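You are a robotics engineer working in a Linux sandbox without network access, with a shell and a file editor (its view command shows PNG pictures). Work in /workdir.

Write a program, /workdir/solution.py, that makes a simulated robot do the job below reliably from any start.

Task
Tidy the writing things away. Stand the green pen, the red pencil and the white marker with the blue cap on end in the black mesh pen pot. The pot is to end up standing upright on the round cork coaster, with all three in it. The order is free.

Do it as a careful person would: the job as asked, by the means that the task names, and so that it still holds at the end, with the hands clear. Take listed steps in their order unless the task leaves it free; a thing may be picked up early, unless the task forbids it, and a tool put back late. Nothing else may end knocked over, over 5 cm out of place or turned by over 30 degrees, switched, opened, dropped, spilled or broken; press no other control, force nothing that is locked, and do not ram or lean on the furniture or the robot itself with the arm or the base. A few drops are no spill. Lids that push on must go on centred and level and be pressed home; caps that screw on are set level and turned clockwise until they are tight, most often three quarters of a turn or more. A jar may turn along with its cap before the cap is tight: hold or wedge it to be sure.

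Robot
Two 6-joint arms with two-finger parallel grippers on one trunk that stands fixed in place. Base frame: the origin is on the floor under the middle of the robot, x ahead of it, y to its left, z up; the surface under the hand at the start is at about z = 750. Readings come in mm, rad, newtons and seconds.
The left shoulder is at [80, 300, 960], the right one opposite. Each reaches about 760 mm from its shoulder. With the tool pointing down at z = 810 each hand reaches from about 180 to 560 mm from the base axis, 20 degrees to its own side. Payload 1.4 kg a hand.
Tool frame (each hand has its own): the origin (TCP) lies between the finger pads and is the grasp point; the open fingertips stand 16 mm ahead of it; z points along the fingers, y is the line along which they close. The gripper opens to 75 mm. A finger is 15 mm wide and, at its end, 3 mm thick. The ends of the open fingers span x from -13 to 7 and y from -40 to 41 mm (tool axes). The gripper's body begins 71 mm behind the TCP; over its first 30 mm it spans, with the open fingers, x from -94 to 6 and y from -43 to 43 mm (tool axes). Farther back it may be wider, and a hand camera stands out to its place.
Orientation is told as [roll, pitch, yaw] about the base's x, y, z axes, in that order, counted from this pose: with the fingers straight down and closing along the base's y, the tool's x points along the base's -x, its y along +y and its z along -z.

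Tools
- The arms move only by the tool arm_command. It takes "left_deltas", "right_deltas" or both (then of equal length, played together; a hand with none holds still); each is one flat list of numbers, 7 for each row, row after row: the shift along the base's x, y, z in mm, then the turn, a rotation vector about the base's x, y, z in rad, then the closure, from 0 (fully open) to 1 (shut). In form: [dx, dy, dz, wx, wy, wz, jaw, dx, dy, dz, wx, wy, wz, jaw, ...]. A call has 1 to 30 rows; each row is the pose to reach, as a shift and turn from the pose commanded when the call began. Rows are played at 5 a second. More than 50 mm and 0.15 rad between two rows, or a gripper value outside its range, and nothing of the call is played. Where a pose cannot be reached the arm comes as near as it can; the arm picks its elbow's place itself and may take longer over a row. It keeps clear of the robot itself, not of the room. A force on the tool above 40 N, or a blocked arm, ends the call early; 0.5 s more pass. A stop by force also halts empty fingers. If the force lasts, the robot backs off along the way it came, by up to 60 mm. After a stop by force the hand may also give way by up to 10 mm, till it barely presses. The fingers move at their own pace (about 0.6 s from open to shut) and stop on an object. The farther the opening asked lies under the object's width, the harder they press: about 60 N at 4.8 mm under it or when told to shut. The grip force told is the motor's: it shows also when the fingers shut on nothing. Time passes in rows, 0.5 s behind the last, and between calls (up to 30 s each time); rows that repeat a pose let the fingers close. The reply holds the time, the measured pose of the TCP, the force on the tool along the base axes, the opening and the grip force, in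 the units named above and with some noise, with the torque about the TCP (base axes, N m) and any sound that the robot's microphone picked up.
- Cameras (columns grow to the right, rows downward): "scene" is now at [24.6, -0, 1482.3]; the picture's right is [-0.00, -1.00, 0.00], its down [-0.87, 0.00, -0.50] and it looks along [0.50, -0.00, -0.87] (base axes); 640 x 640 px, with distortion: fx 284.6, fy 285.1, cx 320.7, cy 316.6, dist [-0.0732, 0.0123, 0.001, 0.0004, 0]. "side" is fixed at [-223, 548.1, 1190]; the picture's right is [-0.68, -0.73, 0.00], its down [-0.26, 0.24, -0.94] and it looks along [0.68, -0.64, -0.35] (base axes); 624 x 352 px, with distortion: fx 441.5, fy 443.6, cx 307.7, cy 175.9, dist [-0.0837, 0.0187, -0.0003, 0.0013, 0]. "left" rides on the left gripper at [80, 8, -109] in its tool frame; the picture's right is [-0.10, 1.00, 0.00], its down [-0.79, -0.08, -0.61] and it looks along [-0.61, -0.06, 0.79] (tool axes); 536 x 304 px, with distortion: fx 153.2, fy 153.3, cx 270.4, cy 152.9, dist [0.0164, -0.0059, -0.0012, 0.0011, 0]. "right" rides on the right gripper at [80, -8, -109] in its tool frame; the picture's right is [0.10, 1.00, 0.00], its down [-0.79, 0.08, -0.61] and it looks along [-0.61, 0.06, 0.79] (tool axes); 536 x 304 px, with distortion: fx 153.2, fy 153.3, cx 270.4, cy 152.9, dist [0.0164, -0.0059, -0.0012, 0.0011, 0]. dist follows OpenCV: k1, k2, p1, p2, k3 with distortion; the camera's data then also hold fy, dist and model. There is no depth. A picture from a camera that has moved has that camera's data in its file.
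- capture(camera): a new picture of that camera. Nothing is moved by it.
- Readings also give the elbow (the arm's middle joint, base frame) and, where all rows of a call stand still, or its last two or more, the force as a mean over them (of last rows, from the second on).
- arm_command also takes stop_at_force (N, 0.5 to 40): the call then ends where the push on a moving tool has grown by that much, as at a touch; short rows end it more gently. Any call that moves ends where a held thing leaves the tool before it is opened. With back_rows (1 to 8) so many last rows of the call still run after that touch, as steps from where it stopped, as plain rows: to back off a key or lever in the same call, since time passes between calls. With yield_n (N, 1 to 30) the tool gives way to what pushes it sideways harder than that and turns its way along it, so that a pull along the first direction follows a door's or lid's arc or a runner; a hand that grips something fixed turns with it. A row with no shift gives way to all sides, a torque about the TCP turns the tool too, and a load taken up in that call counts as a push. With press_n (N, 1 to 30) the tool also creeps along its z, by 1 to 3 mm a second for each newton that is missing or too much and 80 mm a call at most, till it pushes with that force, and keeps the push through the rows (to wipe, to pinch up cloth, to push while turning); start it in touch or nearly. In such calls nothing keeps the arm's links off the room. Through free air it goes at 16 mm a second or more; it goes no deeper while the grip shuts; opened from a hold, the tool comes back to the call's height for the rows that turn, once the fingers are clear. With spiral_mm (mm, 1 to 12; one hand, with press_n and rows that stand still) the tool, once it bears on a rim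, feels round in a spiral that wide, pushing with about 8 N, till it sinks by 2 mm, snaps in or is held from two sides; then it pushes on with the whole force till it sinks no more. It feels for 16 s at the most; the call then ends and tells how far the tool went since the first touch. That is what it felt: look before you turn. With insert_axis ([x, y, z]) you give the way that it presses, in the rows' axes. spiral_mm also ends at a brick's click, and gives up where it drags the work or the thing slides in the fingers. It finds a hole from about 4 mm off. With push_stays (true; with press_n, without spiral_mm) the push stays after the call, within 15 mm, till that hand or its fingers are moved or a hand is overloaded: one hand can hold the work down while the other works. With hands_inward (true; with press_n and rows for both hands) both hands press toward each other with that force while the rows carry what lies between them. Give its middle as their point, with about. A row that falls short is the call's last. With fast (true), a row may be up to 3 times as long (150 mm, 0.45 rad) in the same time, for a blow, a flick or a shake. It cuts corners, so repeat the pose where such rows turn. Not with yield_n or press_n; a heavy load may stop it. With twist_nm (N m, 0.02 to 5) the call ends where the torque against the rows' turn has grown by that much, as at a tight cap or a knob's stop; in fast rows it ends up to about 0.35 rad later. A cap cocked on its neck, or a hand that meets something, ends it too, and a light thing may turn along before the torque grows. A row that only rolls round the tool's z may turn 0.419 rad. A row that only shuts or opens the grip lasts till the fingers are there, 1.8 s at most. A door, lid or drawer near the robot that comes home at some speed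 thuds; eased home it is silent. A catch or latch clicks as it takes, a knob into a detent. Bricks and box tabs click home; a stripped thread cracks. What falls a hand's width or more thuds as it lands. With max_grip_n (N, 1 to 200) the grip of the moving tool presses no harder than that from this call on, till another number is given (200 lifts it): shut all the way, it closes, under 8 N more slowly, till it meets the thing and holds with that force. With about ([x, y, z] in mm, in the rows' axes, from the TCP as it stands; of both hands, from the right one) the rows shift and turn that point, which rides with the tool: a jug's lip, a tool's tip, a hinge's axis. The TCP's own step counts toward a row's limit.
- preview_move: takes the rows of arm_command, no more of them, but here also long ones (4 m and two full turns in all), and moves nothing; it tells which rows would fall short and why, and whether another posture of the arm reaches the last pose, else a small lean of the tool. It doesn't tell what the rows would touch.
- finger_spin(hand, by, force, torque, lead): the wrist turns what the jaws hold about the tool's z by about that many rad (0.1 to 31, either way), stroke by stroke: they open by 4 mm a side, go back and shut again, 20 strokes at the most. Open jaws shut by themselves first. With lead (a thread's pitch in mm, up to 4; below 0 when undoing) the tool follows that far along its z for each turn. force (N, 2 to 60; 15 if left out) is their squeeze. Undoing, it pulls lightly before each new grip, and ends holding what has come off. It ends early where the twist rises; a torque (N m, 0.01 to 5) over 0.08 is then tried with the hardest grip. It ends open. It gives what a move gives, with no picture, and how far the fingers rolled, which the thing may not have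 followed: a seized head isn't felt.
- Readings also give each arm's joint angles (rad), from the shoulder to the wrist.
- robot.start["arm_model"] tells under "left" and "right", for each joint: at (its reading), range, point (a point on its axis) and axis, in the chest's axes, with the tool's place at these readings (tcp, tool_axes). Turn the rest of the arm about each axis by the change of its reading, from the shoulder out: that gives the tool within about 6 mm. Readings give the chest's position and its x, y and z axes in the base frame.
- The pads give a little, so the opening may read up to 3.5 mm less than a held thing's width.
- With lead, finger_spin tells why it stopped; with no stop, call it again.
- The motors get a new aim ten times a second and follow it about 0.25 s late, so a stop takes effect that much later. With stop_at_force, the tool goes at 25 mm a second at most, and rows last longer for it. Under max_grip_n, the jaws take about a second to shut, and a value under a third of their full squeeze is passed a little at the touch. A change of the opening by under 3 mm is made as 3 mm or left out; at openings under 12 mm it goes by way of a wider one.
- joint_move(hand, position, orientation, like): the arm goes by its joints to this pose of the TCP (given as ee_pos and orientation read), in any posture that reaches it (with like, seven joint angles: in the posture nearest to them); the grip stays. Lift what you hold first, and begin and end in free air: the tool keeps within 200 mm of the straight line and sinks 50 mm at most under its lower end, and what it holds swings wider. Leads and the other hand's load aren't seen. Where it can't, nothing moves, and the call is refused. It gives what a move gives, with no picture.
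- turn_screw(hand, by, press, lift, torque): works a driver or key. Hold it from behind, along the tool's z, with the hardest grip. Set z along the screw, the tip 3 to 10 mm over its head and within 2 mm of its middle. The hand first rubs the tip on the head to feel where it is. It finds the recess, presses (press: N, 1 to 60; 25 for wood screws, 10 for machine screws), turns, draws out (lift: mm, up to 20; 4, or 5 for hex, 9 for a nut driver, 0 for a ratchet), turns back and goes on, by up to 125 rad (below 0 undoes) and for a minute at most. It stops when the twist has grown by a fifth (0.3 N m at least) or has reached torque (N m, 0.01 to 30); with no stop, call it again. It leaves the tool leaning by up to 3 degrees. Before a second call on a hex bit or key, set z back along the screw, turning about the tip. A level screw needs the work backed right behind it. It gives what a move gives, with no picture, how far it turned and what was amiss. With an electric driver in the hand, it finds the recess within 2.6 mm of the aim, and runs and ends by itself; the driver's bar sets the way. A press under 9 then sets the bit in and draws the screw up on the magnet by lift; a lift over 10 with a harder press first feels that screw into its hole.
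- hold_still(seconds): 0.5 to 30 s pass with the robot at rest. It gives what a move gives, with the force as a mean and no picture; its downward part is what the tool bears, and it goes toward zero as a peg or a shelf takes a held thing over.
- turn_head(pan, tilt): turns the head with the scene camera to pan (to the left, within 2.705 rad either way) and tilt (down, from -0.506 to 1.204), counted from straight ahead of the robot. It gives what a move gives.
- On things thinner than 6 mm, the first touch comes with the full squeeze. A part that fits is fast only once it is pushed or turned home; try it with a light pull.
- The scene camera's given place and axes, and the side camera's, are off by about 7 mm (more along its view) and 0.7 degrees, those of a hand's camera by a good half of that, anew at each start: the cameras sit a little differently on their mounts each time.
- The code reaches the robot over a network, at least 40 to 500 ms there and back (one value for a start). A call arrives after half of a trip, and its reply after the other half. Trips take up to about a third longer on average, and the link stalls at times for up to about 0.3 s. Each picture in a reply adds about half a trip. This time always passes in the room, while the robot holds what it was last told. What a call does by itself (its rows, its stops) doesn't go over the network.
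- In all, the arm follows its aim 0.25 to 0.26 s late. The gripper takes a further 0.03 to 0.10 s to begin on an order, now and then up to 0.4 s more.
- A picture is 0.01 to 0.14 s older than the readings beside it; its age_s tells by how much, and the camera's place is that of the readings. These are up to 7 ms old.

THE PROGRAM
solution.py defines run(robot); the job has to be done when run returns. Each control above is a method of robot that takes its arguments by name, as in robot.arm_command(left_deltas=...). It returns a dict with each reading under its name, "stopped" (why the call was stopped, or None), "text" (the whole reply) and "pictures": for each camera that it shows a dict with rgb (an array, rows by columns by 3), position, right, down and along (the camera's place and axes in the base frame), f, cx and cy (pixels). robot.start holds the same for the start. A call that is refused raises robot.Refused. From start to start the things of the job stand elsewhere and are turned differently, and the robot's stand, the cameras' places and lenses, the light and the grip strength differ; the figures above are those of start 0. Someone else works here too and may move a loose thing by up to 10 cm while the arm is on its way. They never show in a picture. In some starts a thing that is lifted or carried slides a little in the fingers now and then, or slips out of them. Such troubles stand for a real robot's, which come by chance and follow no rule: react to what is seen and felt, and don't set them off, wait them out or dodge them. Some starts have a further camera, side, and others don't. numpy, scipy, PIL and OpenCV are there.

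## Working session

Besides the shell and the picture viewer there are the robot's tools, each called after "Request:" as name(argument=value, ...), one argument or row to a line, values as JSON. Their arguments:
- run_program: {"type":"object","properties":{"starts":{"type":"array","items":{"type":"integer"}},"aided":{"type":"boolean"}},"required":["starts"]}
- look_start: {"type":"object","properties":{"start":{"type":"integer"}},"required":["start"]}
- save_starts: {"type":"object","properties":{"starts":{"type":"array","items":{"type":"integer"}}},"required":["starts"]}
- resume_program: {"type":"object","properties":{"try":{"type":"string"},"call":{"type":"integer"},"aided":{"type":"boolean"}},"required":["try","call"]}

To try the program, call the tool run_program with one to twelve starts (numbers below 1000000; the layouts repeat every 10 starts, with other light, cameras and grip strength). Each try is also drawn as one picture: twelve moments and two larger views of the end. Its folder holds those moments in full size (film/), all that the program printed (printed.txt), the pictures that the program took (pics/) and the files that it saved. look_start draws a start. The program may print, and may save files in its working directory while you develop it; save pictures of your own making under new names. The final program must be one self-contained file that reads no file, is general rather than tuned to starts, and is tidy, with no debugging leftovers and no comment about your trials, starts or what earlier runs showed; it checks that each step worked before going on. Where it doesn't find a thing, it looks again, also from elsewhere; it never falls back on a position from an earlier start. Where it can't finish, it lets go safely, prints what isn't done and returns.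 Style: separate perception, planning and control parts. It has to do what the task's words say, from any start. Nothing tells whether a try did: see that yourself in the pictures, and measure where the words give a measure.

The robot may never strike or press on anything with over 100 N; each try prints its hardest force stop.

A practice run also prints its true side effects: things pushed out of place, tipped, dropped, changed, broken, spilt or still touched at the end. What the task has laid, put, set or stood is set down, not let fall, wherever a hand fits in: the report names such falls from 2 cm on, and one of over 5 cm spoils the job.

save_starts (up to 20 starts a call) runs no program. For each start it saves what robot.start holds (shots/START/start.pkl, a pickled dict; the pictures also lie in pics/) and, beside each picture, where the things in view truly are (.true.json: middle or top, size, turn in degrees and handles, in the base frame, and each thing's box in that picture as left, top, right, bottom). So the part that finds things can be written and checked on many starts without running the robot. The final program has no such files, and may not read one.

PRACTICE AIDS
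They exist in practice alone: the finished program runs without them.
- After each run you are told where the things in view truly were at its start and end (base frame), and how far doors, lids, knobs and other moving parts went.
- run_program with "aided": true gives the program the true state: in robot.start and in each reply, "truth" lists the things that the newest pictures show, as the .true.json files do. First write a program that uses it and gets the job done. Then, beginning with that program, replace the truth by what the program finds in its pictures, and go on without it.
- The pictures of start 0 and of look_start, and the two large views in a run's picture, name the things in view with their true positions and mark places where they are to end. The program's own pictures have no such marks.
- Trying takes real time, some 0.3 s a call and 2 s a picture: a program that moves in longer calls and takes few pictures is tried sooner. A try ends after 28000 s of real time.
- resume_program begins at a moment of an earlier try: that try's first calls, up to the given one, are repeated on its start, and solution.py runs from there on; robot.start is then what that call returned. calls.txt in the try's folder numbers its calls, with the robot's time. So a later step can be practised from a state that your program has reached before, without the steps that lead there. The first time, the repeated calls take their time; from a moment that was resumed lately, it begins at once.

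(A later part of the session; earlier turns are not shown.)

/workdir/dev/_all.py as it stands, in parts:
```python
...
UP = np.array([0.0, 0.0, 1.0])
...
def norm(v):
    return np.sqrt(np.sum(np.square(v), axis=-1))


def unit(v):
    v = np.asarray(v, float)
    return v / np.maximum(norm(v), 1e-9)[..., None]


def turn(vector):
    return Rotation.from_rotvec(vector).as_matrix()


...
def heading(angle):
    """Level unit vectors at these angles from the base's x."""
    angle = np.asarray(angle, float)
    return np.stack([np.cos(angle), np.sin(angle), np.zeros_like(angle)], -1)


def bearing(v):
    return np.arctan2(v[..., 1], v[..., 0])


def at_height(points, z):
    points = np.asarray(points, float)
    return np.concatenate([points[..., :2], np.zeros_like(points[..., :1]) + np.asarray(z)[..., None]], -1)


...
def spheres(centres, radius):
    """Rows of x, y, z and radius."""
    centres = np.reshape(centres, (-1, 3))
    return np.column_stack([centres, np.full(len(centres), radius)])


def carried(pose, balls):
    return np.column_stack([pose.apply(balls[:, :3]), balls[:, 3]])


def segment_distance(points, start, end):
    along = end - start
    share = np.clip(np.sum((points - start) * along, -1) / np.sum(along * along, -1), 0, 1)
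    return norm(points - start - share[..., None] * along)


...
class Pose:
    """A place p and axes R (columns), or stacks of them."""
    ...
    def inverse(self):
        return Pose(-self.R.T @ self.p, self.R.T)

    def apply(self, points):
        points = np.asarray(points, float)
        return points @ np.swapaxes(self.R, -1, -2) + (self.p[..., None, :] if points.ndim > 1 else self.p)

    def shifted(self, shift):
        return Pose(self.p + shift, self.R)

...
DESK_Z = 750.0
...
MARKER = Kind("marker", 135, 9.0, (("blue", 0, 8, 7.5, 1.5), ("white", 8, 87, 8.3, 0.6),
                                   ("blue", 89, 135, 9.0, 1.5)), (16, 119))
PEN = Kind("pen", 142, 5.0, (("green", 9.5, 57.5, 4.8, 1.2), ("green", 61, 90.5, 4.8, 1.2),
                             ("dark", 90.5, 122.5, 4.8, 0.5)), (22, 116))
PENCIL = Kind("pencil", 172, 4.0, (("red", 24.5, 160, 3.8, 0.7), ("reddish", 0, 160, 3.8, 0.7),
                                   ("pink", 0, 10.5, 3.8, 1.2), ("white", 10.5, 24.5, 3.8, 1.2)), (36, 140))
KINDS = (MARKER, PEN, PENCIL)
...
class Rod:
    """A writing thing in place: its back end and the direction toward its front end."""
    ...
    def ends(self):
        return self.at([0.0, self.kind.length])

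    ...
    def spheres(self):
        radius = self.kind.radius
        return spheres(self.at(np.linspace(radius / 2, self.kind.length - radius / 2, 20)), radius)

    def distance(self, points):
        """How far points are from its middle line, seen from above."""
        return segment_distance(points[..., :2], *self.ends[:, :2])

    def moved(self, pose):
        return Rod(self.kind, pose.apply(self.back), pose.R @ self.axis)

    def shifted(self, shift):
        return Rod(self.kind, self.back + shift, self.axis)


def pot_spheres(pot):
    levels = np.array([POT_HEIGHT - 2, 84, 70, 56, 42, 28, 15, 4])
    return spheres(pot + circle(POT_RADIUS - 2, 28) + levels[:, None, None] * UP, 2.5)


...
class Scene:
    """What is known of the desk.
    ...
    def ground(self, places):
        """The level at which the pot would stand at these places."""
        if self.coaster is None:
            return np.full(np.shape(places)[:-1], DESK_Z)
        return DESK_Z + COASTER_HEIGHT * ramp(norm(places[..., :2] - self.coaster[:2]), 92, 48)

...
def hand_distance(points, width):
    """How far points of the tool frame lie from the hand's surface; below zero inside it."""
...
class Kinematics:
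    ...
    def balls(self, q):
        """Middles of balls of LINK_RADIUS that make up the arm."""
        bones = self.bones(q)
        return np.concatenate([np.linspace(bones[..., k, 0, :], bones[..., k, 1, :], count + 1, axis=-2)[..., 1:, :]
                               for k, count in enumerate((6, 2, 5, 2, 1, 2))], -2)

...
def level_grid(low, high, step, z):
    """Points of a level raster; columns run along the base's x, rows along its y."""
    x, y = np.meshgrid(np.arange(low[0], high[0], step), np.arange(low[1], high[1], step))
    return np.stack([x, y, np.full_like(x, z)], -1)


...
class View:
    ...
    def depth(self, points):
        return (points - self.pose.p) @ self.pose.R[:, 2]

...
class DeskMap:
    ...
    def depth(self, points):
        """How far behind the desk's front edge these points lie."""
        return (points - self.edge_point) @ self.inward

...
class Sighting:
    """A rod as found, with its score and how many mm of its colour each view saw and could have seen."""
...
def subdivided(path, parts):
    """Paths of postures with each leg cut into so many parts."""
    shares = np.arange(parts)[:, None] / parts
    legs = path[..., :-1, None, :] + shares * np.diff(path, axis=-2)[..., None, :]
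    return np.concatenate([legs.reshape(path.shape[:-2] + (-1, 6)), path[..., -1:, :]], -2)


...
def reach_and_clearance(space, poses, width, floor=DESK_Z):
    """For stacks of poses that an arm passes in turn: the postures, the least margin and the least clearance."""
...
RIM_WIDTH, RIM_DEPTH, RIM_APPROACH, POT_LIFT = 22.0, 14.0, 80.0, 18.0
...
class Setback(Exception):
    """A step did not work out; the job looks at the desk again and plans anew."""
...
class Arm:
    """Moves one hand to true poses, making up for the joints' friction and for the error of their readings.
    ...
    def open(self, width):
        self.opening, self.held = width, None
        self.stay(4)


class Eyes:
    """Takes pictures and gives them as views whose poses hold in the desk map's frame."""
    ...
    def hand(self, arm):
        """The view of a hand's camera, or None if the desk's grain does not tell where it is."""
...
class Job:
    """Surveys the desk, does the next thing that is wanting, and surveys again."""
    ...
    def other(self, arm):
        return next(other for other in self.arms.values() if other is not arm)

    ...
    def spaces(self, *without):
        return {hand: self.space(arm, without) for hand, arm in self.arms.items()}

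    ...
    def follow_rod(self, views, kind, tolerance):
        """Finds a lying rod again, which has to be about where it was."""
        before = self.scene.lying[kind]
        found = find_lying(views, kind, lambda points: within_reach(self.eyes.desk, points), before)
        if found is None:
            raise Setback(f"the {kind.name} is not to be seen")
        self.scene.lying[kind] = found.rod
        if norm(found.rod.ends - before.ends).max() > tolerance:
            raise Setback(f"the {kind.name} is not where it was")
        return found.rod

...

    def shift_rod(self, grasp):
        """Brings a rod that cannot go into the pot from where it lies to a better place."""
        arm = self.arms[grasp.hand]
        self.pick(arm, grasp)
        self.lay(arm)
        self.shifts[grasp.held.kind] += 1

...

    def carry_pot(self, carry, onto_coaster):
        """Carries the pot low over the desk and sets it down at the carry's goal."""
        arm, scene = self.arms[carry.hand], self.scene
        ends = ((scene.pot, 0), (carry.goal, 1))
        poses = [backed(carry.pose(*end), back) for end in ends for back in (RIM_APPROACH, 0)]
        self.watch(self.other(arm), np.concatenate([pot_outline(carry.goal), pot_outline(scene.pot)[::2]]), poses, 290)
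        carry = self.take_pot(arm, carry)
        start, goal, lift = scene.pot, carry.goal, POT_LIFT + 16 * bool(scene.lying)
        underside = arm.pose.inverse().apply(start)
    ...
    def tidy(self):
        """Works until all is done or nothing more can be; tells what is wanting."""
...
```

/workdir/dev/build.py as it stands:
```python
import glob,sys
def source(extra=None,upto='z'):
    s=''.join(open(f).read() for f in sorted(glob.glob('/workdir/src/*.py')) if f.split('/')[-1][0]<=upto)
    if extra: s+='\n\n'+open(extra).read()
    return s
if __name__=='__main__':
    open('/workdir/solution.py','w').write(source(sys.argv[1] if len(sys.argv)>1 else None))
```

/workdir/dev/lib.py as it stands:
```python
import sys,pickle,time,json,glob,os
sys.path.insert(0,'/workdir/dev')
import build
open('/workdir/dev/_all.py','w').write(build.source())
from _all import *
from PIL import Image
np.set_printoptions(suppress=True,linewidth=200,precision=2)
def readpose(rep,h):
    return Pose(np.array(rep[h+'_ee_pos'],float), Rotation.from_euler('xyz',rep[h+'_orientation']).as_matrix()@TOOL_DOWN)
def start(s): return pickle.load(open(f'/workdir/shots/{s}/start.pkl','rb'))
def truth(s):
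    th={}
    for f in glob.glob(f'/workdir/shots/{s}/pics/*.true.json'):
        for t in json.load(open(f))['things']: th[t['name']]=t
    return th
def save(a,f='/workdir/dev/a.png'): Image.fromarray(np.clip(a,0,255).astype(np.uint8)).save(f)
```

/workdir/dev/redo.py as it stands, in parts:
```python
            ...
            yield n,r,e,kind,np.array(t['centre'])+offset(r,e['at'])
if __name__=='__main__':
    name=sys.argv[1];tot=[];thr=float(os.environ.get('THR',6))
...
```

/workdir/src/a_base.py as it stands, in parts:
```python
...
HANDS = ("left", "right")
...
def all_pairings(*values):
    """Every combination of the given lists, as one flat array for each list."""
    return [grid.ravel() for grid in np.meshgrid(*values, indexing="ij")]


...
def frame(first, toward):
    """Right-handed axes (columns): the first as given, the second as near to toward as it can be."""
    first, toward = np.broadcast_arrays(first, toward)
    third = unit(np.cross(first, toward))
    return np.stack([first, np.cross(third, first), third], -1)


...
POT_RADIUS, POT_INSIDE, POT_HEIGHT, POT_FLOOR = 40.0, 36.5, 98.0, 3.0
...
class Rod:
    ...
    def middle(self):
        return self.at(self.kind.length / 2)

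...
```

```bash
cd /workdir/dev && cat > sim.py <<'EOF'
"""Kinematic stand-in for the robot: checks the job's logic and planning on random layouts."""
from lib import *
import _all as A, traceback, io, contextlib
ST=start(0)
STANDS=[(0,0,0),(0,0,0),(-50,0,0),(-150,50,0),(-100,50,0),(-100,50,0),(0,50,0),(50,350,-45),(-150,0,0),(-100,100,0),(-50,-50,0),(0,300,-45),(0,250,-30),(0,-200,45),(50,400,-45)]
class Desk(DeskMap):
    def __init__(s,T):
        s.eye=np.array([25,0,1482.]);s.points=level_grid(s.LOW,s.HIGH,s.STEP,DESK_Z);c=T.inverse().apply(s.points.reshape(-1,3)).reshape(s.points.shape)
        x,y=c[...,0],c[...,1]
        s.mask=((x>252)&(x<630)&~((x>545)&(y>-185)&(y<300))&~((x>285)&(x<475)&(y>-470)&(y<-290))).astype(np.float32)
        s.edge_point=T.apply(np.array([250.,0,0]));s.inward=T.R[:,0]
def furniture(T):
    mic=np.linspace([660,375,1011],[720,385,900],8);mon=np.linspace([569,-455,0],[850,-130,0],20)[:,None]+np.arange(790,1160,20)[:,None]*UP
    kb=level_grid((655,315),(760,620),15,775);mouse=np.array([[670,159,765],[700,159,765.]])
    return carried(T,np.concatenate([spheres(mic,30),spheres(mon,8),spheres(kb,8),spheres(mouse,28),spheres(np.array([[555,-621,800.],[380,-818,780]]),50)]))
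class World:
    def __init__(w,seed):
        r=w.r=np.random.default_rng(seed);w.stand=STANDS[r.integers(len(STANDS))];x,y,a=w.stand
        w.T=Pose(np.array([x,y,0.]),turn([0,0,np.radians(a)])).inverse();w.furn=furniture(w.T)
        while True:
            P=lambda x0,x1,y0,y1,z:w.T.apply(np.array([r.uniform(x0,x1),r.uniform(y0,y1),z]))
            w.pot=P(295,500,0,150,750);w.coaster=P(420,495,-170,70,756);w.lying={};w.potted={}
            for k,b in((MARKER,(370,500,100,385)),(PEN,(270,440,150,360)),(PENCIL,(290,410,-230,-50))):
                ax=heading(r.uniform(-np.pi,np.pi));w.lying[k]=Rod(k,P(*b,750+k.radius)-ax*k.length/2,ax)
            if w.valid(12) and max(norm(v[:2]) for v in[w.pot,w.coaster]+[q.middle for q in w.lying.values()])<665: break
        w.hold={};w.notes=[];w.slips=r.choice(3,p=[.4,.4,.2]);w.moves=int(r.random()<.5);w.minc={}
    def valid(w,gap):
        if norm((w.pot-w.coaster)[:2])<90+gap: return False
        for k,q in w.lying.items():
            if q.distance(w.pot)<40+k.radius+gap or q.distance(w.coaster)<50+k.radius+gap or w.T.inverse().apply(q.middle)[0]<265: return False
            if any(o is not q and q.distance(o.spheres[:,:3]).min()<18+gap for o in w.lying.values()): return False
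        return True
    def move(w,arm):
        name=[MARKER,PEN,PENCIL,'pot','coaster'][w.r.integers(5)]
        if w.potted and name in('pot','coaster') or w.hold: return
        for _ in range(50):
            d=heading(w.r.uniform(0,6.3))*w.r.uniform(50,100);old=w.pot,w.coaster,dict(w.lying)
            if name=='pot': w.pot=w.pot+d
            elif name=='coaster': w.coaster=w.coaster+d
            elif name in w.lying:
                q=w.lying[name];ax=turn(UP*w.r.normal(0,.3))@q.axis;w.lying[name]=Rod(name,q.middle+d-ax*name.length/2,ax)
            c=w.T.inverse().apply(np.array([w.pot,w.coaster]+[q.middle for q in w.lying.values()]))
            if w.valid(5) and c[:2,0].min()>295 and c[:,0].max()<560: w.moves-=1;w.notes.append('moved '+getattr(name,'name',name));return
            w.pot,w.coaster,w.lying=old
    def drop(w,rod,spread):
        k=rod.kind
        for i in range(400):
            ax=heading(bearing(rod.axis)+w.r.normal(0,spread/60+i*.002));m=at_height(rod.middle+w.r.normal(0,spread+i*.1,3),750+k.radius);q=Rod(k,m-ax*k.length/2,ax)
            if q.distance(w.pot)>40+k.radius and all(q.distance(o.spheres[:,:3]).min()>k.radius+o.kind.radius for o in w.lying.values()) and 262<w.T.inverse().apply(m)[0]: break
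        w.lying[k]=q
    def settle(w,rod):
        k=rod.kind;e=rod.ends;low=int(e[1,2]<e[0,2]);f=at_height(e[low],w.pot[2]+4);d=unit(at_height(e[1-low]-e[low],0));R=36.5-k.radius
        f=w.pot+4*UP+unit(at_height(f-w.pot,0)-12*d)*min(R,norm((f-w.pot)[:2])+8);m=w.pot+unit(d+.02*at_height(w.pot-f,0))*R+98*UP;u=unit(m-f)
        w.potted[k]=Rod(k,f+u*k.length,-u) if low else Rod(k,f,u)
    def note(w,name,v):
        w.minc[name]=min(w.minc.get(name,99),v)
def install(w):
    Arm.FRICTION_LEAD=np.zeros(6)
    def play(s,commands,**o):
        q=subdivided(np.vstack([s.readings,commands]),2)
        if (np.minimum(q-s.kin.limits[0]+s.kin.RESERVE,s.kin.limits[1]+s.kin.RESERVE-q)<0).any(): w.note('limit',-1)
        if s.opening>0: s.width=s.opening
        h=w.hold.get(s.hand)
        if len(commands)>8 and w.moves and w.r.random()<.15: w.move(s)
        if isinstance(h,Rod) and len(commands)>12 and w.slips and w.r.random()<.35:
            w.slips-=1;q=q[:int(len(q)*w.r.uniform(.2,.8))+1];s.readings=q[-1];w.drop(h.moved(s.pose),25);del w.hold[s.hand];s.width=0.;w.notes.append('slip '+h.kind.name);raise Setback('slip')
        pose=s.kin.pose(q);balls=s.kin.balls(q)
        def gap(ob): return min(np.min(hand_distance((ob[:,:3]-pose.p[:,None])@pose.R,s.width)-ob[:,3]),np.min(cdist(balls.reshape(-1,3),ob[:,:3])-ob[:,3])-38)
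        w.note('furniture',gap(w.furn));w.note('arm',gap(w.job.other(s).spheres))
        if not isinstance(h,np.ndarray) and len(commands)>10 and not w.notes: w.note('pot',gap(pot_spheres(w.pot)))
        s.readings=commands[-1]
        if isinstance(h,np.ndarray):
            new=s.pose.apply(h);w.potted={k:r.shifted(new-w.pot) for k,r in w.potted.items()};w.pot=new
    def grip(s,f):
        s.opening=0.;s.width=0.;t=s.pose.apply(np.array([0,0,10.]))
        for k,r in list(w.lying.items()):
            if segment_distance(t,*r.ends)<14: w.hold[s.hand]=r.moved(s.pose.inverse());s.width=2*k.radius;del w.lying[k];return
        if abs(norm((s.pose.p-w.pot)[:2])-39)<8: w.hold[s.hand]=s.pose.inverse().apply(w.pot);s.width=5.
    def open_(s,width):
        s.opening=s.width=width;s.held=None;h=w.hold.pop(s.hand,None)
        if isinstance(h,Rod):
            r=h.moved(s.pose)
            if abs(r.axis[2])>.7 and r.distance(w.pot)<36: w.settle(r)
            else: w.note('fall',-r.ends[:,2].min()+770);w.drop(r,1)
        elif h is not None:
            w.pot=at_height(w.pot,Scene(coaster=w.coaster).ground(w.pot))
    Arm.play,Arm.grip,Arm.open,Arm.touch_down=play,grip,open_,lambda s,d=0:None
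    def face(s): s.desk=Desk(w.T)
    Eyes.face_desk=face;Eyes.survey=lambda s,c=None:[];Eyes.look=lambda s,*a:[];Eyes.hand=lambda s,a:None
    S=lambda r:r and Sighting(r,100,0,0)
    A.read_scene=lambda v,d,l:Scene(w.pot,w.coaster,{k:w.lying[k] for k in KINDS if k in w.lying},dict(w.potted))
    A.find_pot=lambda *a:w.pot;A.find_coaster=lambda *a:w.coaster;A.find_carried_pot=lambda *a:np.r_[w.pot,0,0]
    A.find_lying=lambda v,k,*a:S(w.lying.get(k));A.find_potted=lambda v,k,*a:S(w.potted.get(k))
    A.find_held=lambda v,t,h,p:S([x for x in w.hold.values()][0].moved(t))
    Job.LANDING_SLIP=0
W=[None]
for n in('pot_rod','shift_rod','carry_pot'):
    def wrap(f,n):
        def g(s,p,*a):
            W[0].notes2.append(n[0]+p.hand[0].upper()+(p.held.kind.name[-1] if n!='carry_pot' else 'c' if a[0] else 's'));return f(s,p,*a)
        return g
    setattr(Job,n,wrap(getattr(Job,n),n))
_look=A.plan_lookout
def look(*a):
    r=_look(*a)
    if not len(r): W[0].notes2.append('NOLOOK')
    return r
A.plan_lookout=look
class Robot: start=ST
def one(seed):
    w=W[0]=World(seed);w.notes2=[];install(w);w.job=Job(Robot);t=time.time();out=io.StringIO()
    with contextlib.redirect_stdout(out):
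        try: res=w.job.tidy()
        except Exception: res=[traceback.format_exc(limit=-3)]
    msgs=[l[14:] for l in out.getvalue().split('\n') if l and 'slip' not in l and 'not where it' not in l]
    print(seed,w.stand,'FAIL '+str(res) if res else 'ok',' '.join(w.notes2),w.notes,msgs or '',{k:round(v) for k,v in w.minc.items() if v<4} or '',round(time.time()-t),flush=True)
    return w
if __name__=='__main__':
    for seed in eval(sys.argv[1]): one(seed)
EOF
export OMP_NUM_THREADS=1 OPENBLAS_NUM_THREADS=1; timeout 550 python3 sim.py "range(0,8)"
```

```text
0 (0, 250, -30) ok pLr pLn pRl pRl cRc ['moved pencil']   4
1 (50, 350, -45) ok pLr pLn pRl NOLOOK cRc ['moved pencil']   4
2 (0, 250, -30) ok pLr pLr pLn pRl cLc ['slip marker', 'moved pen']   4
3 (0, 250, -30) ok pLr pLn pLn pRl pRl cLc ['moved marker', 'slip pen', 'slip pencil']   6
4 (-50, -50, 0) ok pLr pLn pRl cLc []   4
5 (-50, -50, 0) ok pLr pLr pLn pRl cLc ['slip marker']   4
6 (0, 50, 0) ok pLr pLn pLn pRl cLs pLr cRc ['slip marker', 'moved pencil', 'slip pen']   7
7 (50, 400, -45) ok pLr pLr pLn cRs pRl cRc ['slip marker']  {'furniture': -1, 'arm': 4} 8
```

```bash
cd /workdir/dev && export OMP_NUM_THREADS=1 OPENBLAS_NUM_THREADS=1; (timeout 560 python3 sim.py "range(8,400,2)" > s1.txt 2>&1 &  sleep 2; timeout 558 python3 sim.py "range(9,400,2)" > s2.txt 2>&1; wait); cat s1.txt s2.txt | wc -l; grep -h -e FAIL -e "{" -e "\] \[" s1.txt s2.txt | cut -c1-330; grep -c NOLOOK s1.txt s2.txt
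```

```text
188
20 (0, -200, 45) FAIL ['the marker is not in the pot'] pLn NOLOOK pRl pRl cRs pLn cRc ['slip pen', 'slip pencil', 'moved marker']   7
44 (-50, -50, 0) ok pLr pLn pLn pRl pLr cRc cLc ['slip marker', 'slip pen', 'moved marker'] ["no free place on the pot's rim"]  7
46 (50, 350, -45) ok pLr pLr pRn pRn pRn NOLOOK pRl NOLOOK cRc NOLOOK ['slip marker', 'moved marker'] ['no free route for the right arm', 'no free route for the right arm']  15
52 (50, 400, -45) ok pLr pLn pRl pLl cRc ['moved pot', 'slip pencil']  {'furniture': -1} 8
58 (50, 350, -45) FAIL ['the pencil is not in the pot'] pLr pLr pRn pRn cLc ['slip marker', 'moved pencil'] ['no free route for the right arm']  9
66 (50, 400, -45) ok pLr pLn pRl NOLOOK cLc []  {'furniture': -1} 7
68 (50, 350, -45) FAIL ['the pencil is not in the pot'] pLr pLr pLr pLn cLc ['slip marker', 'slip marker', 'moved pencil']   7
72 (50, 400, -45) ok pLr pLn pLn pRl cLs pLr cRc ['slip marker', 'slip pen']  {'furniture': -1} 12
78 (-50, -50, 0) FAIL ['the pen is not in the pot'] pLr pLn pRl cLs pLr cLc ['moved pencil', 'slip marker', 'slip pen']   7
80 (0, -200, 45) FAIL ['the marker is not in the pot'] pLn pRl cRc []   4
86 (50, 400, -45) ok pLr pLn pRl cRc []  {'furniture': -1} 6
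90 (-100, 100, 0) FAIL ['the pot is not on the middle of the coaster'] pLr pLr pLn pRl ['slip marker', 'moved pen']   4
110 (-150, 0, 0) FAIL ['the marker is not in the pot'] pLn pRl cRc []   3
118 (-100, 50, 0) FAIL ['the pot is not on the middle of the coaster'] pLr pRl sLn pLn cRc cRc cRc cRc cRc cRc cRc cRc cRc cRc cRc cRc cRc cRc cRc cRc cRc cRc cRc cRc cRc cRc cRc cRc ['moved coaster'] ["no free place on the pot's rim", "no free place on the pot's rim", "no free place on the pot's rim", "no free place on the pot'
124 (0, -200, 45) ok pLn pRl sRr pRr cRc []  {'pot': 4} 6
136 (50, 400, -45) ok pLr pLn pRl NOLOOK cLs pRr NOLOOK cRc ['slip marker']  {'furniture': -1} 7
152 (-50, -50, 0) ok pLn pRl pLl pLl sLr pLr cRc ['slip pencil'] ['no free route for the left arm']  11
156 (50, 400, -45) ok pLr pLn pRl cRc []  {'furniture': -1} 9
166 (0, -200, 45) FAIL ['the marker is not in the pot'] pRn NOLOOK pRl cRc []   3
194 (50, 400, -45) ok pLr pLn pRl NOLOOK cLc []  {'furniture': -1} 4
204 (0, 300, -45) FAIL ['the pencil is not in the pot'] pLr pLn pLn cLc ['slip pen']   4
206 (-150, 0, 0) FAIL ['the marker is not in the pot'] pLn pRl cRc ['moved coaster']   3
208 (0, -200, 45) FAIL ['the marker is not in the pot'] pLn pRl cRc []   3
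13 (0, -200, 45) FAIL ['the pen is not in the pot'] pLr NOLOOK pLr NOLOOK pRl cRc ['slip marker']   4
29 (50, 400, -45) ok pLr pLn pRl cRc []  {'furniture': -1} 6
31 (-150, 0, 0) FAIL ['the marker is not in the pot', 'the pot is not on the middle of the coaster'] pLn pRl cLs cRs cRs ['moved coaster']   5
39 (50, 400, -45) ok pLr pRn pRn pLn pRl NOLOOK cRc ['slip pen', 'slip pen', 'moved marker']  {'furniture': -1} 11
45 (0, -200, 45) FAIL ['the marker is not in the pot', 'the pencil is not in the pot'] pLn pLn cRc ['moved pencil', 'slip pen']   5
53 (0, 300, -45) FAIL ['the pot is not on the middle of the coaster'] pLr pLn cLs pLl pLl cLs cLs [] ['no free route for the left arm']  9
55 (50, 400, -45) ok pLr pLn pRl pLl cRs pRl cRc ['slip pencil', 'slip pencil']  {'furniture': -1} 10
67 (0, 300, -45) FAIL ['the pencil is not in the pot'] pLr pLn cLc ['moved pencil']   3
71 (50, 400, -45) FAIL ['the pencil is not in the pot'] pLr pLn cRc []  {'furniture': -1} 5
75 (-100, 100, 0) FAIL ['the marker is not in the pot'] pLn pRl cRc []   3
93 (50, 400, -45) ok pRr pLn pRl cRc NOLOOK ['moved pencil']  {'furniture': -1} 3
99 (50, 400, -45) FAIL ['the pot is not on the middle of the coaster'] pLr pLr pLn sRl pLl cLs cRs cRs ['slip marker']  {'furniture': -1} 9
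109 (-150, 0, 0) FAIL ['the pen is not in the pot'] pLr pLn pRl cLs pLr cRc ['slip marker', 'slip pen']   6
121 (-100, 50, 0) FAIL ['the pen is not in the pot'] pLr pLn pRl sRr pLr cRc ['moved pot', 'slip pen'] ['the marker cannot go into the pot as it is held']  5
129 (-150, 0, 0) FAIL ['the marker is not in the pot'] pLn pRl cLs pLl cRc ['slip pencil']   6
133 (50, 350, -45) FAIL ['the pot is not on the middle of the coaster'] pLr pLr pLn pRl cLs pLr cRc cRc cRc cRc cRc cRc cRc cRc cRc cRc cRc cRc cRc cRc cRc cRc cRc cRc cRc cRc cRc cRc ['slip marker', 'slip marker'] ["no free place on the pot's rim", "no free place on the pot's rim", "no free place on the pot's rim", "no free pla
135 (50, 350, -45) FAIL ['the pot is not on the middle of the coaster'] pLr pLn pRl cLs cLs cLs ['moved pencil']   7
137 (50, 350, -45) FAIL ['the pencil is not in the pot'] pLr pLn cRc []   5
145 (50, 350, -45) FAIL ['the pot is not on the middle of the coaster'] pLr pLr pLn pLn cRs pLl cRc cRc cRc cRc cRc cRc cRc cRc cRc cRc cRc cRc cRc cRc cRc cRc cRc cRc cRc cRc cRc cRc ['moved pot', 'slip marker', 'slip pen'] ["no free place on the pot's rim", "no free place on the pot's rim", "no free place on the pot's rim", "n
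161 (50, 400, -45) ok pLr pLn pRl NOLOOK pRl NOLOOK cLs sRr pRr NOLOOK cRc cLc ['slip marker', 'slip pencil'] ["no free place on the pot's rim"] {'furniture': -1} 13
169 (0, -200, 45) FAIL ['the marker is not in the pot'] pLn pRl pRl cLs pLn cRc ['slip pen', 'slip pencil']   7
179 (50, 400, -45) ok pLr pRr pLn pRn pRl cRc ['slip marker', 'moved pot', 'slip pen']  {'furniture': -1} 8
s1.txt:13
s2.txt:6
```

```bash
cd /workdir/dev && export OMP_NUM_THREADS=1 OPENBLAS_NUM_THREADS=1 && python3 - <<'EOF'
s=open('sim.py').read()
s=s.replace("    print(seed,w.stand,","""    rch=lambda p:[round(norm(p[:2]-[80,y])) for y in(300,-300)]
    if res: res+=[('pot',w.pot[:2].round(),rch(w.pot)),('co',w.coaster[:2].round(),rch(w.coaster))]+[(k.name,r.middle[:2].round(),rch(r.middle),'rad %.2f'%abs(r.axis@unit(at_height(r.middle-[80,300*np.sign(r.middle[1]),0],0))),'depth %.0f'%w.job.eyes.desk.depth(r.middle),'pot %.0f'%r.distance(w.pot)) for k,r in w.lying.items()];res=str(res).replace('array','')
    w.notes2=w.notes2[:12];msgs=msgs[:3]
    print(seed,w.stand,""")
open('sim.py','w').write(s)
EOF
L=$(grep -h FAIL s1.txt s2.txt | cut -d' ' -f1 | tr '\n' ','); (python3 sim.py "[$L][::2]" > s3.txt & sleep 2; python3 sim.py "[$L][1::2]" > s4.txt; wait); cat s3.txt s4.txt | sed -e "s/'the [a-z]* is not [a-z ]*', //g" | cut -c1-260
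```

```text
20 (0, -200, 45) FAIL [('pot', ([ 393., -250.]), [633, 317]), ('co', ([ 393., -250.]), [633, 317]), ('marker', ([681.,  -3.]), [673, 670], 'rad 0.63', 'depth 233', 'pot 328')] pLn NOLOOK pRl pRl cRs pLn cRc ['slip pen', 'slip pencil', 'moved marker']   6
68 (50, 350, -45) FAIL [('pot', ([571.,  19.]), [565, 586]), ('co', ([571.,  19.]), [565, 586]), ('pencil', ([716., -84.]), [743, 672], 'rad 1.00', 'depth 247', 'pot 147')] pLr pLr pLr pLn cLc ['slip marker', 'slip marker', 'moved pencil']   7
80 (0, -200, 45) FAIL [('pot', ([ 450., -197.]), [620, 384]), ('co', ([ 450., -197.]), [620, 384]), ('marker', ([621., -17.]), [627, 610], 'rad 0.55', 'depth 201', 'pot 200')] pLn pRl cRc []   4
110 (-150, 0, 0) FAIL [('pot', ([ 598., -145.]), [682, 541]), ('co', ([ 598., -145.]), [682, 541]), ('marker', ([606., 243.]), [529, 756], 'rad 0.19', 'depth 206', 'pot 321')] pLn pRl cRc []   3
166 (0, -200, 45) FAIL [('pot', ([ 368., -321.]), [685, 289]), ('co', ([ 368., -321.]), [685, 289]), ('marker', ([614., -84.]), [657, 576], 'rad 0.56', 'depth 243', 'pot 288')] pRn NOLOOK pRl cRc []   3
206 (-150, 0, 0) FAIL [('pot', ([651., -75.]), [683, 613]), ('co', ([651., -75.]), [683, 613]), ('marker', ([630., 205.]), [558, 746], 'rad 0.37', 'depth 230', 'pot 214')] pLn pRl cRc ['moved coaster']   3
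13 (0, -200, 45) FAIL [('pot', ([ 366., -283.]), [649, 286]), ('co', ([ 366., -283.]), [649, 286]), ('pen', ([636.,  19.]), [623, 641], 'rad 0.59', 'depth 186', 'pot 366')] pLr NOLOOK pLr NOLOOK pRl cRc ['slip marker']   4
45 (0, -200, 45) FAIL [('pot', ([ 510., -135.]), [611, 460]), ('co', ([ 510., -135.]), [611, 460]), ('marker', ([628.,  78.]), [592, 666], 'rad 0.02', 'depth 139', 'pot 176'), ('pencil', ([ 173., -241.]), [549, 110], 'rad 0.62', 'depth 43', 'pot 329')] pLn pLn
67 (0, 300, -45) FAIL [('pot', ([603.,  49.]), [580, 629]), ('co', ([603.,  49.]), [580, 629]), ('pencil', ([687., -50.]), [701, 657], 'rad 0.78', 'depth 201', 'pot 122')] pLr pLn cLc ['moved pencil']   3
75 (-100, 100, 0) FAIL [('pot', ([571., -46.]), [601, 553]), ('co', ([571., -46.]), [601, 553]), ('marker', ([590., 270.]), [511, 765], 'rad 0.07', 'depth 240', 'pot 249')] pLn pRl cRc []   3
109 (-150, 0, 0) FAIL [('pot', ([ 642., -138.]), [712, 585]), ('co', ([ 642., -138.]), [712, 585]), ('pen', ([660., 114.]), [609, 712], 'rad 0.38', 'depth 260', 'pot 200')] pLr pLn pRl cLs pLr cRc ['slip marker', 'slip pen']   5
129 (-150, 0, 0) FAIL [('pot', ([ 624., -121.]), [687, 572]), ('co', ([ 624., -121.]), [687, 572]), ('marker', ([627., 111.]), [579, 684], 'rad 0.39', 'depth 227', 'pot 186')] pLn pRl cLs pLl cRc ['slip pencil']   6
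135 (50, 350, -45) FAIL [('pot', ([400.,  -0.]), [439, 439]), ('co', ([644., -16.]), [646, 631])] pLr pLn pRl cLs cLs cLs ['moved pencil']   7
145 (50, 350, -45) FAIL [('pot', ([372.,  28.]), [399, 439]), ('co', ([630., -39.]), [646, 609])] pLr pLr pLn pLn cRs pLl cRc cRc cRc cRc cRc cRc ['moved pot', 'slip marker', 'slip pen'] ["no free place on the pot's rim", "no free place on the pot's rim", "no 
58 (50, 350, -45) FAIL [('pot', ([529.,  94.]), [494, 598]), ('co', ([529.,  94.]), [494, 598]), ('pencil', ([ 718., -154.]), [783, 654], 'rad 0.53', 'depth 199', 'pot 273')] pLr pLr pRn pRn cLc ['slip marker', 'moved pencil'] ['no free route for the right arm
78 (-50, -50, 0) FAIL [('pot', ([533., -31.]), [561, 527]), ('co', ([533., -31.]), [561, 527]), ('pen', ([580., 131.]), [528, 660], 'rad 0.34', 'depth 280', 'pot 103')] pLr pLn pRl cLs pLr cLc ['moved pencil', 'slip marker', 'slip pen']   7
90 (-100, 100, 0) FAIL [('pot', ([536., -59.]), [580, 516]), ('co', ([ 582., -255.]), [749, 504])] pLr pLr pLn pRl ['slip marker', 'moved pen']   4
118 (-100, 50, 0) FAIL [('pot', ([436.,  98.]), [409, 534]), ('co', ([ 648., -134.]), [715, 592])] pLr pRl sLn pLn cRc cRc cRc cRc cRc cRc cRc cRc ['moved coaster'] ["no free place on the pot's rim", "no free place on the pot's rim", "no free place on the pot'
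204 (0, 300, -45) FAIL [('pot', ([628.,  23.]), [614, 636]), ('co', ([628.,  23.]), [614, 636]), ('pencil', ([596., -45.]), [620, 575], 'rad 0.58', 'depth 139', 'pot 75')] pLr pLn pLn cLc ['slip pen']   4
208 (0, -200, 45) FAIL [('pot', ([ 350., -289.]), [648, 270]), ('co', ([ 350., -289.]), [648, 270]), ('marker', ([636.,  12.]), [626, 638], 'rad 0.81', 'depth 191', 'pot 398')] pLn pRl cRc []   3
31 (-150, 0, 0) FAIL [('pot', ([484., -92.]), [563, 454]), ('co', ([674.,  20.]), [657, 674]), ('marker', ([562., 112.]), [518, 634], 'rad 0.07', 'depth 162', 'pot 151')] pLn pRl cLs cRs cRs ['moved coaster']   5
53 (0, 300, -45) FAIL [('pot', ([396.,  76.]), [387, 491]), ('co', ([661.,  32.]), [640, 669])] pLr pLn cLs pLl pLl cLs cLs [] ['no free route for the left arm']  9
71 (50, 400, -45) FAIL [('pot', ([607., -46.]), [630, 585]), ('co', ([607., -46.]), [630, 585]), ('pencil', ([ 641., -151.]), [720, 580], 'rad 0.74', 'depth 146', 'pot 85')] pLr pLn cRc []  {'furniture': -1} 5
99 (50, 400, -45) FAIL [('pot', ([384.,  12.]), [419, 436]), ('co', ([650., -28.]), [658, 632])] pLr pLr pLn sRl pLl cLs cRs cRs ['slip marker']  {'furniture': -1} 10
121 (-100, 50, 0) FAIL [('pot', ([ 533., -141.]), [632, 480]), ('co', ([ 533., -141.]), [632, 480]), ('pen', ([607., -80.]), [650, 571], 'rad 0.41', 'depth 257', 'pot 95')] pLr pLn pRl sRr pLr cRc ['moved pot', 'slip pen'] ['the marker cannot go into the pot a
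133 (50, 350, -45) FAIL [('pot', ([332.,  68.]), [343, 446]), ('co', ([630., -24.]), [638, 616])] pLr pLr pLn pRl cLs pLr cRc cRc cRc cRc cRc cRc ['slip marker', 'slip marker'] ["no free place on the pot's rim", "no free place on the pot's rim", "no free place
137 (50, 350, -45) FAIL [('pot', ([618., -23.]), [628, 605]), ('co', ([618., -23.]), [628, 605]), ('pencil', ([ 642., -170.]), [733, 577], 'rad 0.36', 'depth 134', 'pot 71')] pLr pLn cRc []   4
169 (0, -200, 45) FAIL [('pot', ([ 405., -286.]), [670, 325]), ('co', ([ 405., -286.]), [670, 325]), ('marker', ([626.,  73.]), [591, 661], 'rad 0.40', 'depth 141', 'pot 356')] pLn pRl pRl cLs pLn cRc ['slip pen', 'slip pencil']   6
```

```bash
cd /workdir/dev && export OMP_NUM_THREADS=1 OPENBLAS_NUM_THREADS=1 && cat > t21.py <<'EOF'
from sim import *
for seed in eval(sys.argv[1]):
    w=one(seed);j=w.job;sc=j.scene
    print([(k.name,(sorted(r.ends,key=lambda e:e[2])[1]-sc.pot).round()) for k,r in sc.potted.items()],'depth',j.eyes.desk.depth(sc.pot),j.eyes.desk.depth(sc.coaster))
    side, tilt, flip = all_pairings(np.arange(48) * np.pi / 24, np.radians(np.arange(-50, 51, 10)), (1, -1))
    outward = heading(side)
    ahead = np.sin(tilt)[:, None] * np.cross(UP, outward) - np.cos(tilt)[:, None] * UP
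    R = np.roll(frame(flip[:, None] * outward, ahead), 1, -1)
    grips = Pose((POT_RADIUS - 1.5) * outward + (POT_HEIGHT - RIM_DEPTH) * UP, R)
    for h in HANDS:
        for nm,sp,pot in(('pot',j.spaces()[h],sc.pot),('pot-bare',j.spaces('pot')[h],sc.pot),('goal',j.spaces('pot')[h],sc.coaster)):
            poses = [grips.shifted(pot - back * ahead) for back in (0, 25, 50, RIM_APPROACH)]
            _, margin, clearance = reach_and_clearance(sp, poses, RIM_WIDTH)
            k=clearance>1
            print(h,nm,(margin>0).sum(),k.sum(),(clearance>-3).sum(),sorted(set(np.degrees(side[k]).round().astype(int).tolist()))[::2],sorted(set(np.degrees(tilt[k]*flip[k]).round().astype(int).tolist())))
EOF
python3 t21.py "[90,135,99]" | cut -c1-300
```

```text
90 (-100, 100, 0) FAIL ['the pot is not on the middle of the coaster', ('pot', ([536., -59.]), [580, 516]), ('co', ([ 582., -255.]), [749, 504])] pLr pLr pLn pRl ['slip marker', 'moved pen']   4
[('marker', array([-31., -27., 125.])), ('pen', array([ 29., -38., 122.])), ('pencil', array([ -7.,  64., 149.]))] depth 186.1425134791051 232.42410031915506
left pot 77 0 1 [] []
left pot-bare 77 77 77 [7, 22, 38, 52, 68, 82, 98, 112, 165, 180, 195, 210, 225, 240, 255, 270] [-50, -40, -30, 40, 50]
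left goal 0 0 0 [] []
right pot 158 0 11 [] []
right pot-bare 158 158 158 [0, 60, 75, 90, 105, 120, 135, 150, 165, 180, 195, 232, 248, 262, 278, 292, 307, 322, 338, 352] [-50, -40, -30, -20, 10, 20, 30, 40, 50]
right goal 168 168 168 [30, 45, 60, 75, 90, 105, 120, 135, 150, 165, 202, 218, 232, 248, 262, 278, 292, 307, 322, 338] [-50, -40, -30, -20, 10, 20, 30, 40, 50]
135 (50, 350, -45) FAIL ['the pot is not on the middle of the coaster', ('pot', ([400.,  -0.]), [439, 439]), ('co', ([644., -16.]), [646, 631])] pLr pLn pRl cLs cLs cLs ['moved pencil']   7
[('marker', array([ 12., -39., 136.])), ('pen', array([ 38.,  28., 138.])), ('pencil', array([ 63.,  16., 161.]))] depth 82.8427124746189 244.03396383622422
left pot 310 40 93 [98, 112, 128, 142, 158, 172, 188, 202, 218] [-40, -30, -20]
left pot-bare 310 308 309 [0, 15, 30, 45, 60, 75, 90, 105, 120, 135, 150, 165, 180, 195, 210, 225, 240, 255, 270, 285, 300, 345] [-50, -40, -30, -20, -10, 0, 10, 20, 30, 40, 50]
left goal 15 15 15 [52, 68, 82, 98, 202, 218, 232, 248] [-50]
right pot 309 28 75 [98, 112, 128, 142, 158, 172, 195, 225] [-40, -30, -20]
right pot-bare 309 309 309 [0, 15, 60, 75, 90, 105, 120, 135, 150, 165, 180, 195, 210, 225, 240, 255, 270, 285, 300, 315, 330, 345] [-50, -40, -30, -20, -10, 0, 10, 20, 30, 40, 50]
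right goal 20 20 20 [98, 112, 128, 142, 158, 248, 262, 278, 292, 307] [-50]
99 (50, 400, -45) FAIL ['the pot is not on the middle of the coaster', ('pot', ([384.,  12.]), [419, 436]), ('co', ([650., -28.]), [658, 632])] pLr pLr pLn sRl pLl cLs cRs cRs ['slip marker']  {'furniture': -1} 10
[('marker', array([ 41.,   4., 140.])), ('pen', array([ 45., -14., 140.])), ('pencil', array([ 55.,  33., 164.]))] depth 80.01428534987302 240.21722683172638
left pot 347 75 151 [68, 82, 98, 112, 128, 142, 158, 172, 188, 202, 218, 232, 248, 262, 278, 292] [-40, -30, -20]
left pot-bare 347 346 346 [0, 15, 30, 45, 60, 75, 90, 105, 120, 135, 150, 165, 180, 195, 210, 225, 240, 255, 270, 285, 300, 330, 345] [-50, -40, -30, -20, -10, 0, 10, 20, 30, 40, 50]
left goal 10 10 10 [60, 75, 90, 218, 232] [-50]
right pot 318 72 149 [68, 82, 98, 112, 128, 142, 158, 172, 188, 202, 218, 232, 248, 262, 278, 292] [-40, -30, -20]
right pot-bare 318 318 318 [0, 15, 30, 68, 82, 98, 112, 128, 142, 158, 172, 188, 202, 218, 232, 248, 262, 278, 292, 307, 322, 338, 352] [-50, -40, -30, -20, -10, 0, 10, 20, 30, 40, 50]
right goal 20 20 20 [98, 112, 128, 142, 158, 248, 262, 278, 292, 307] [-50]
```

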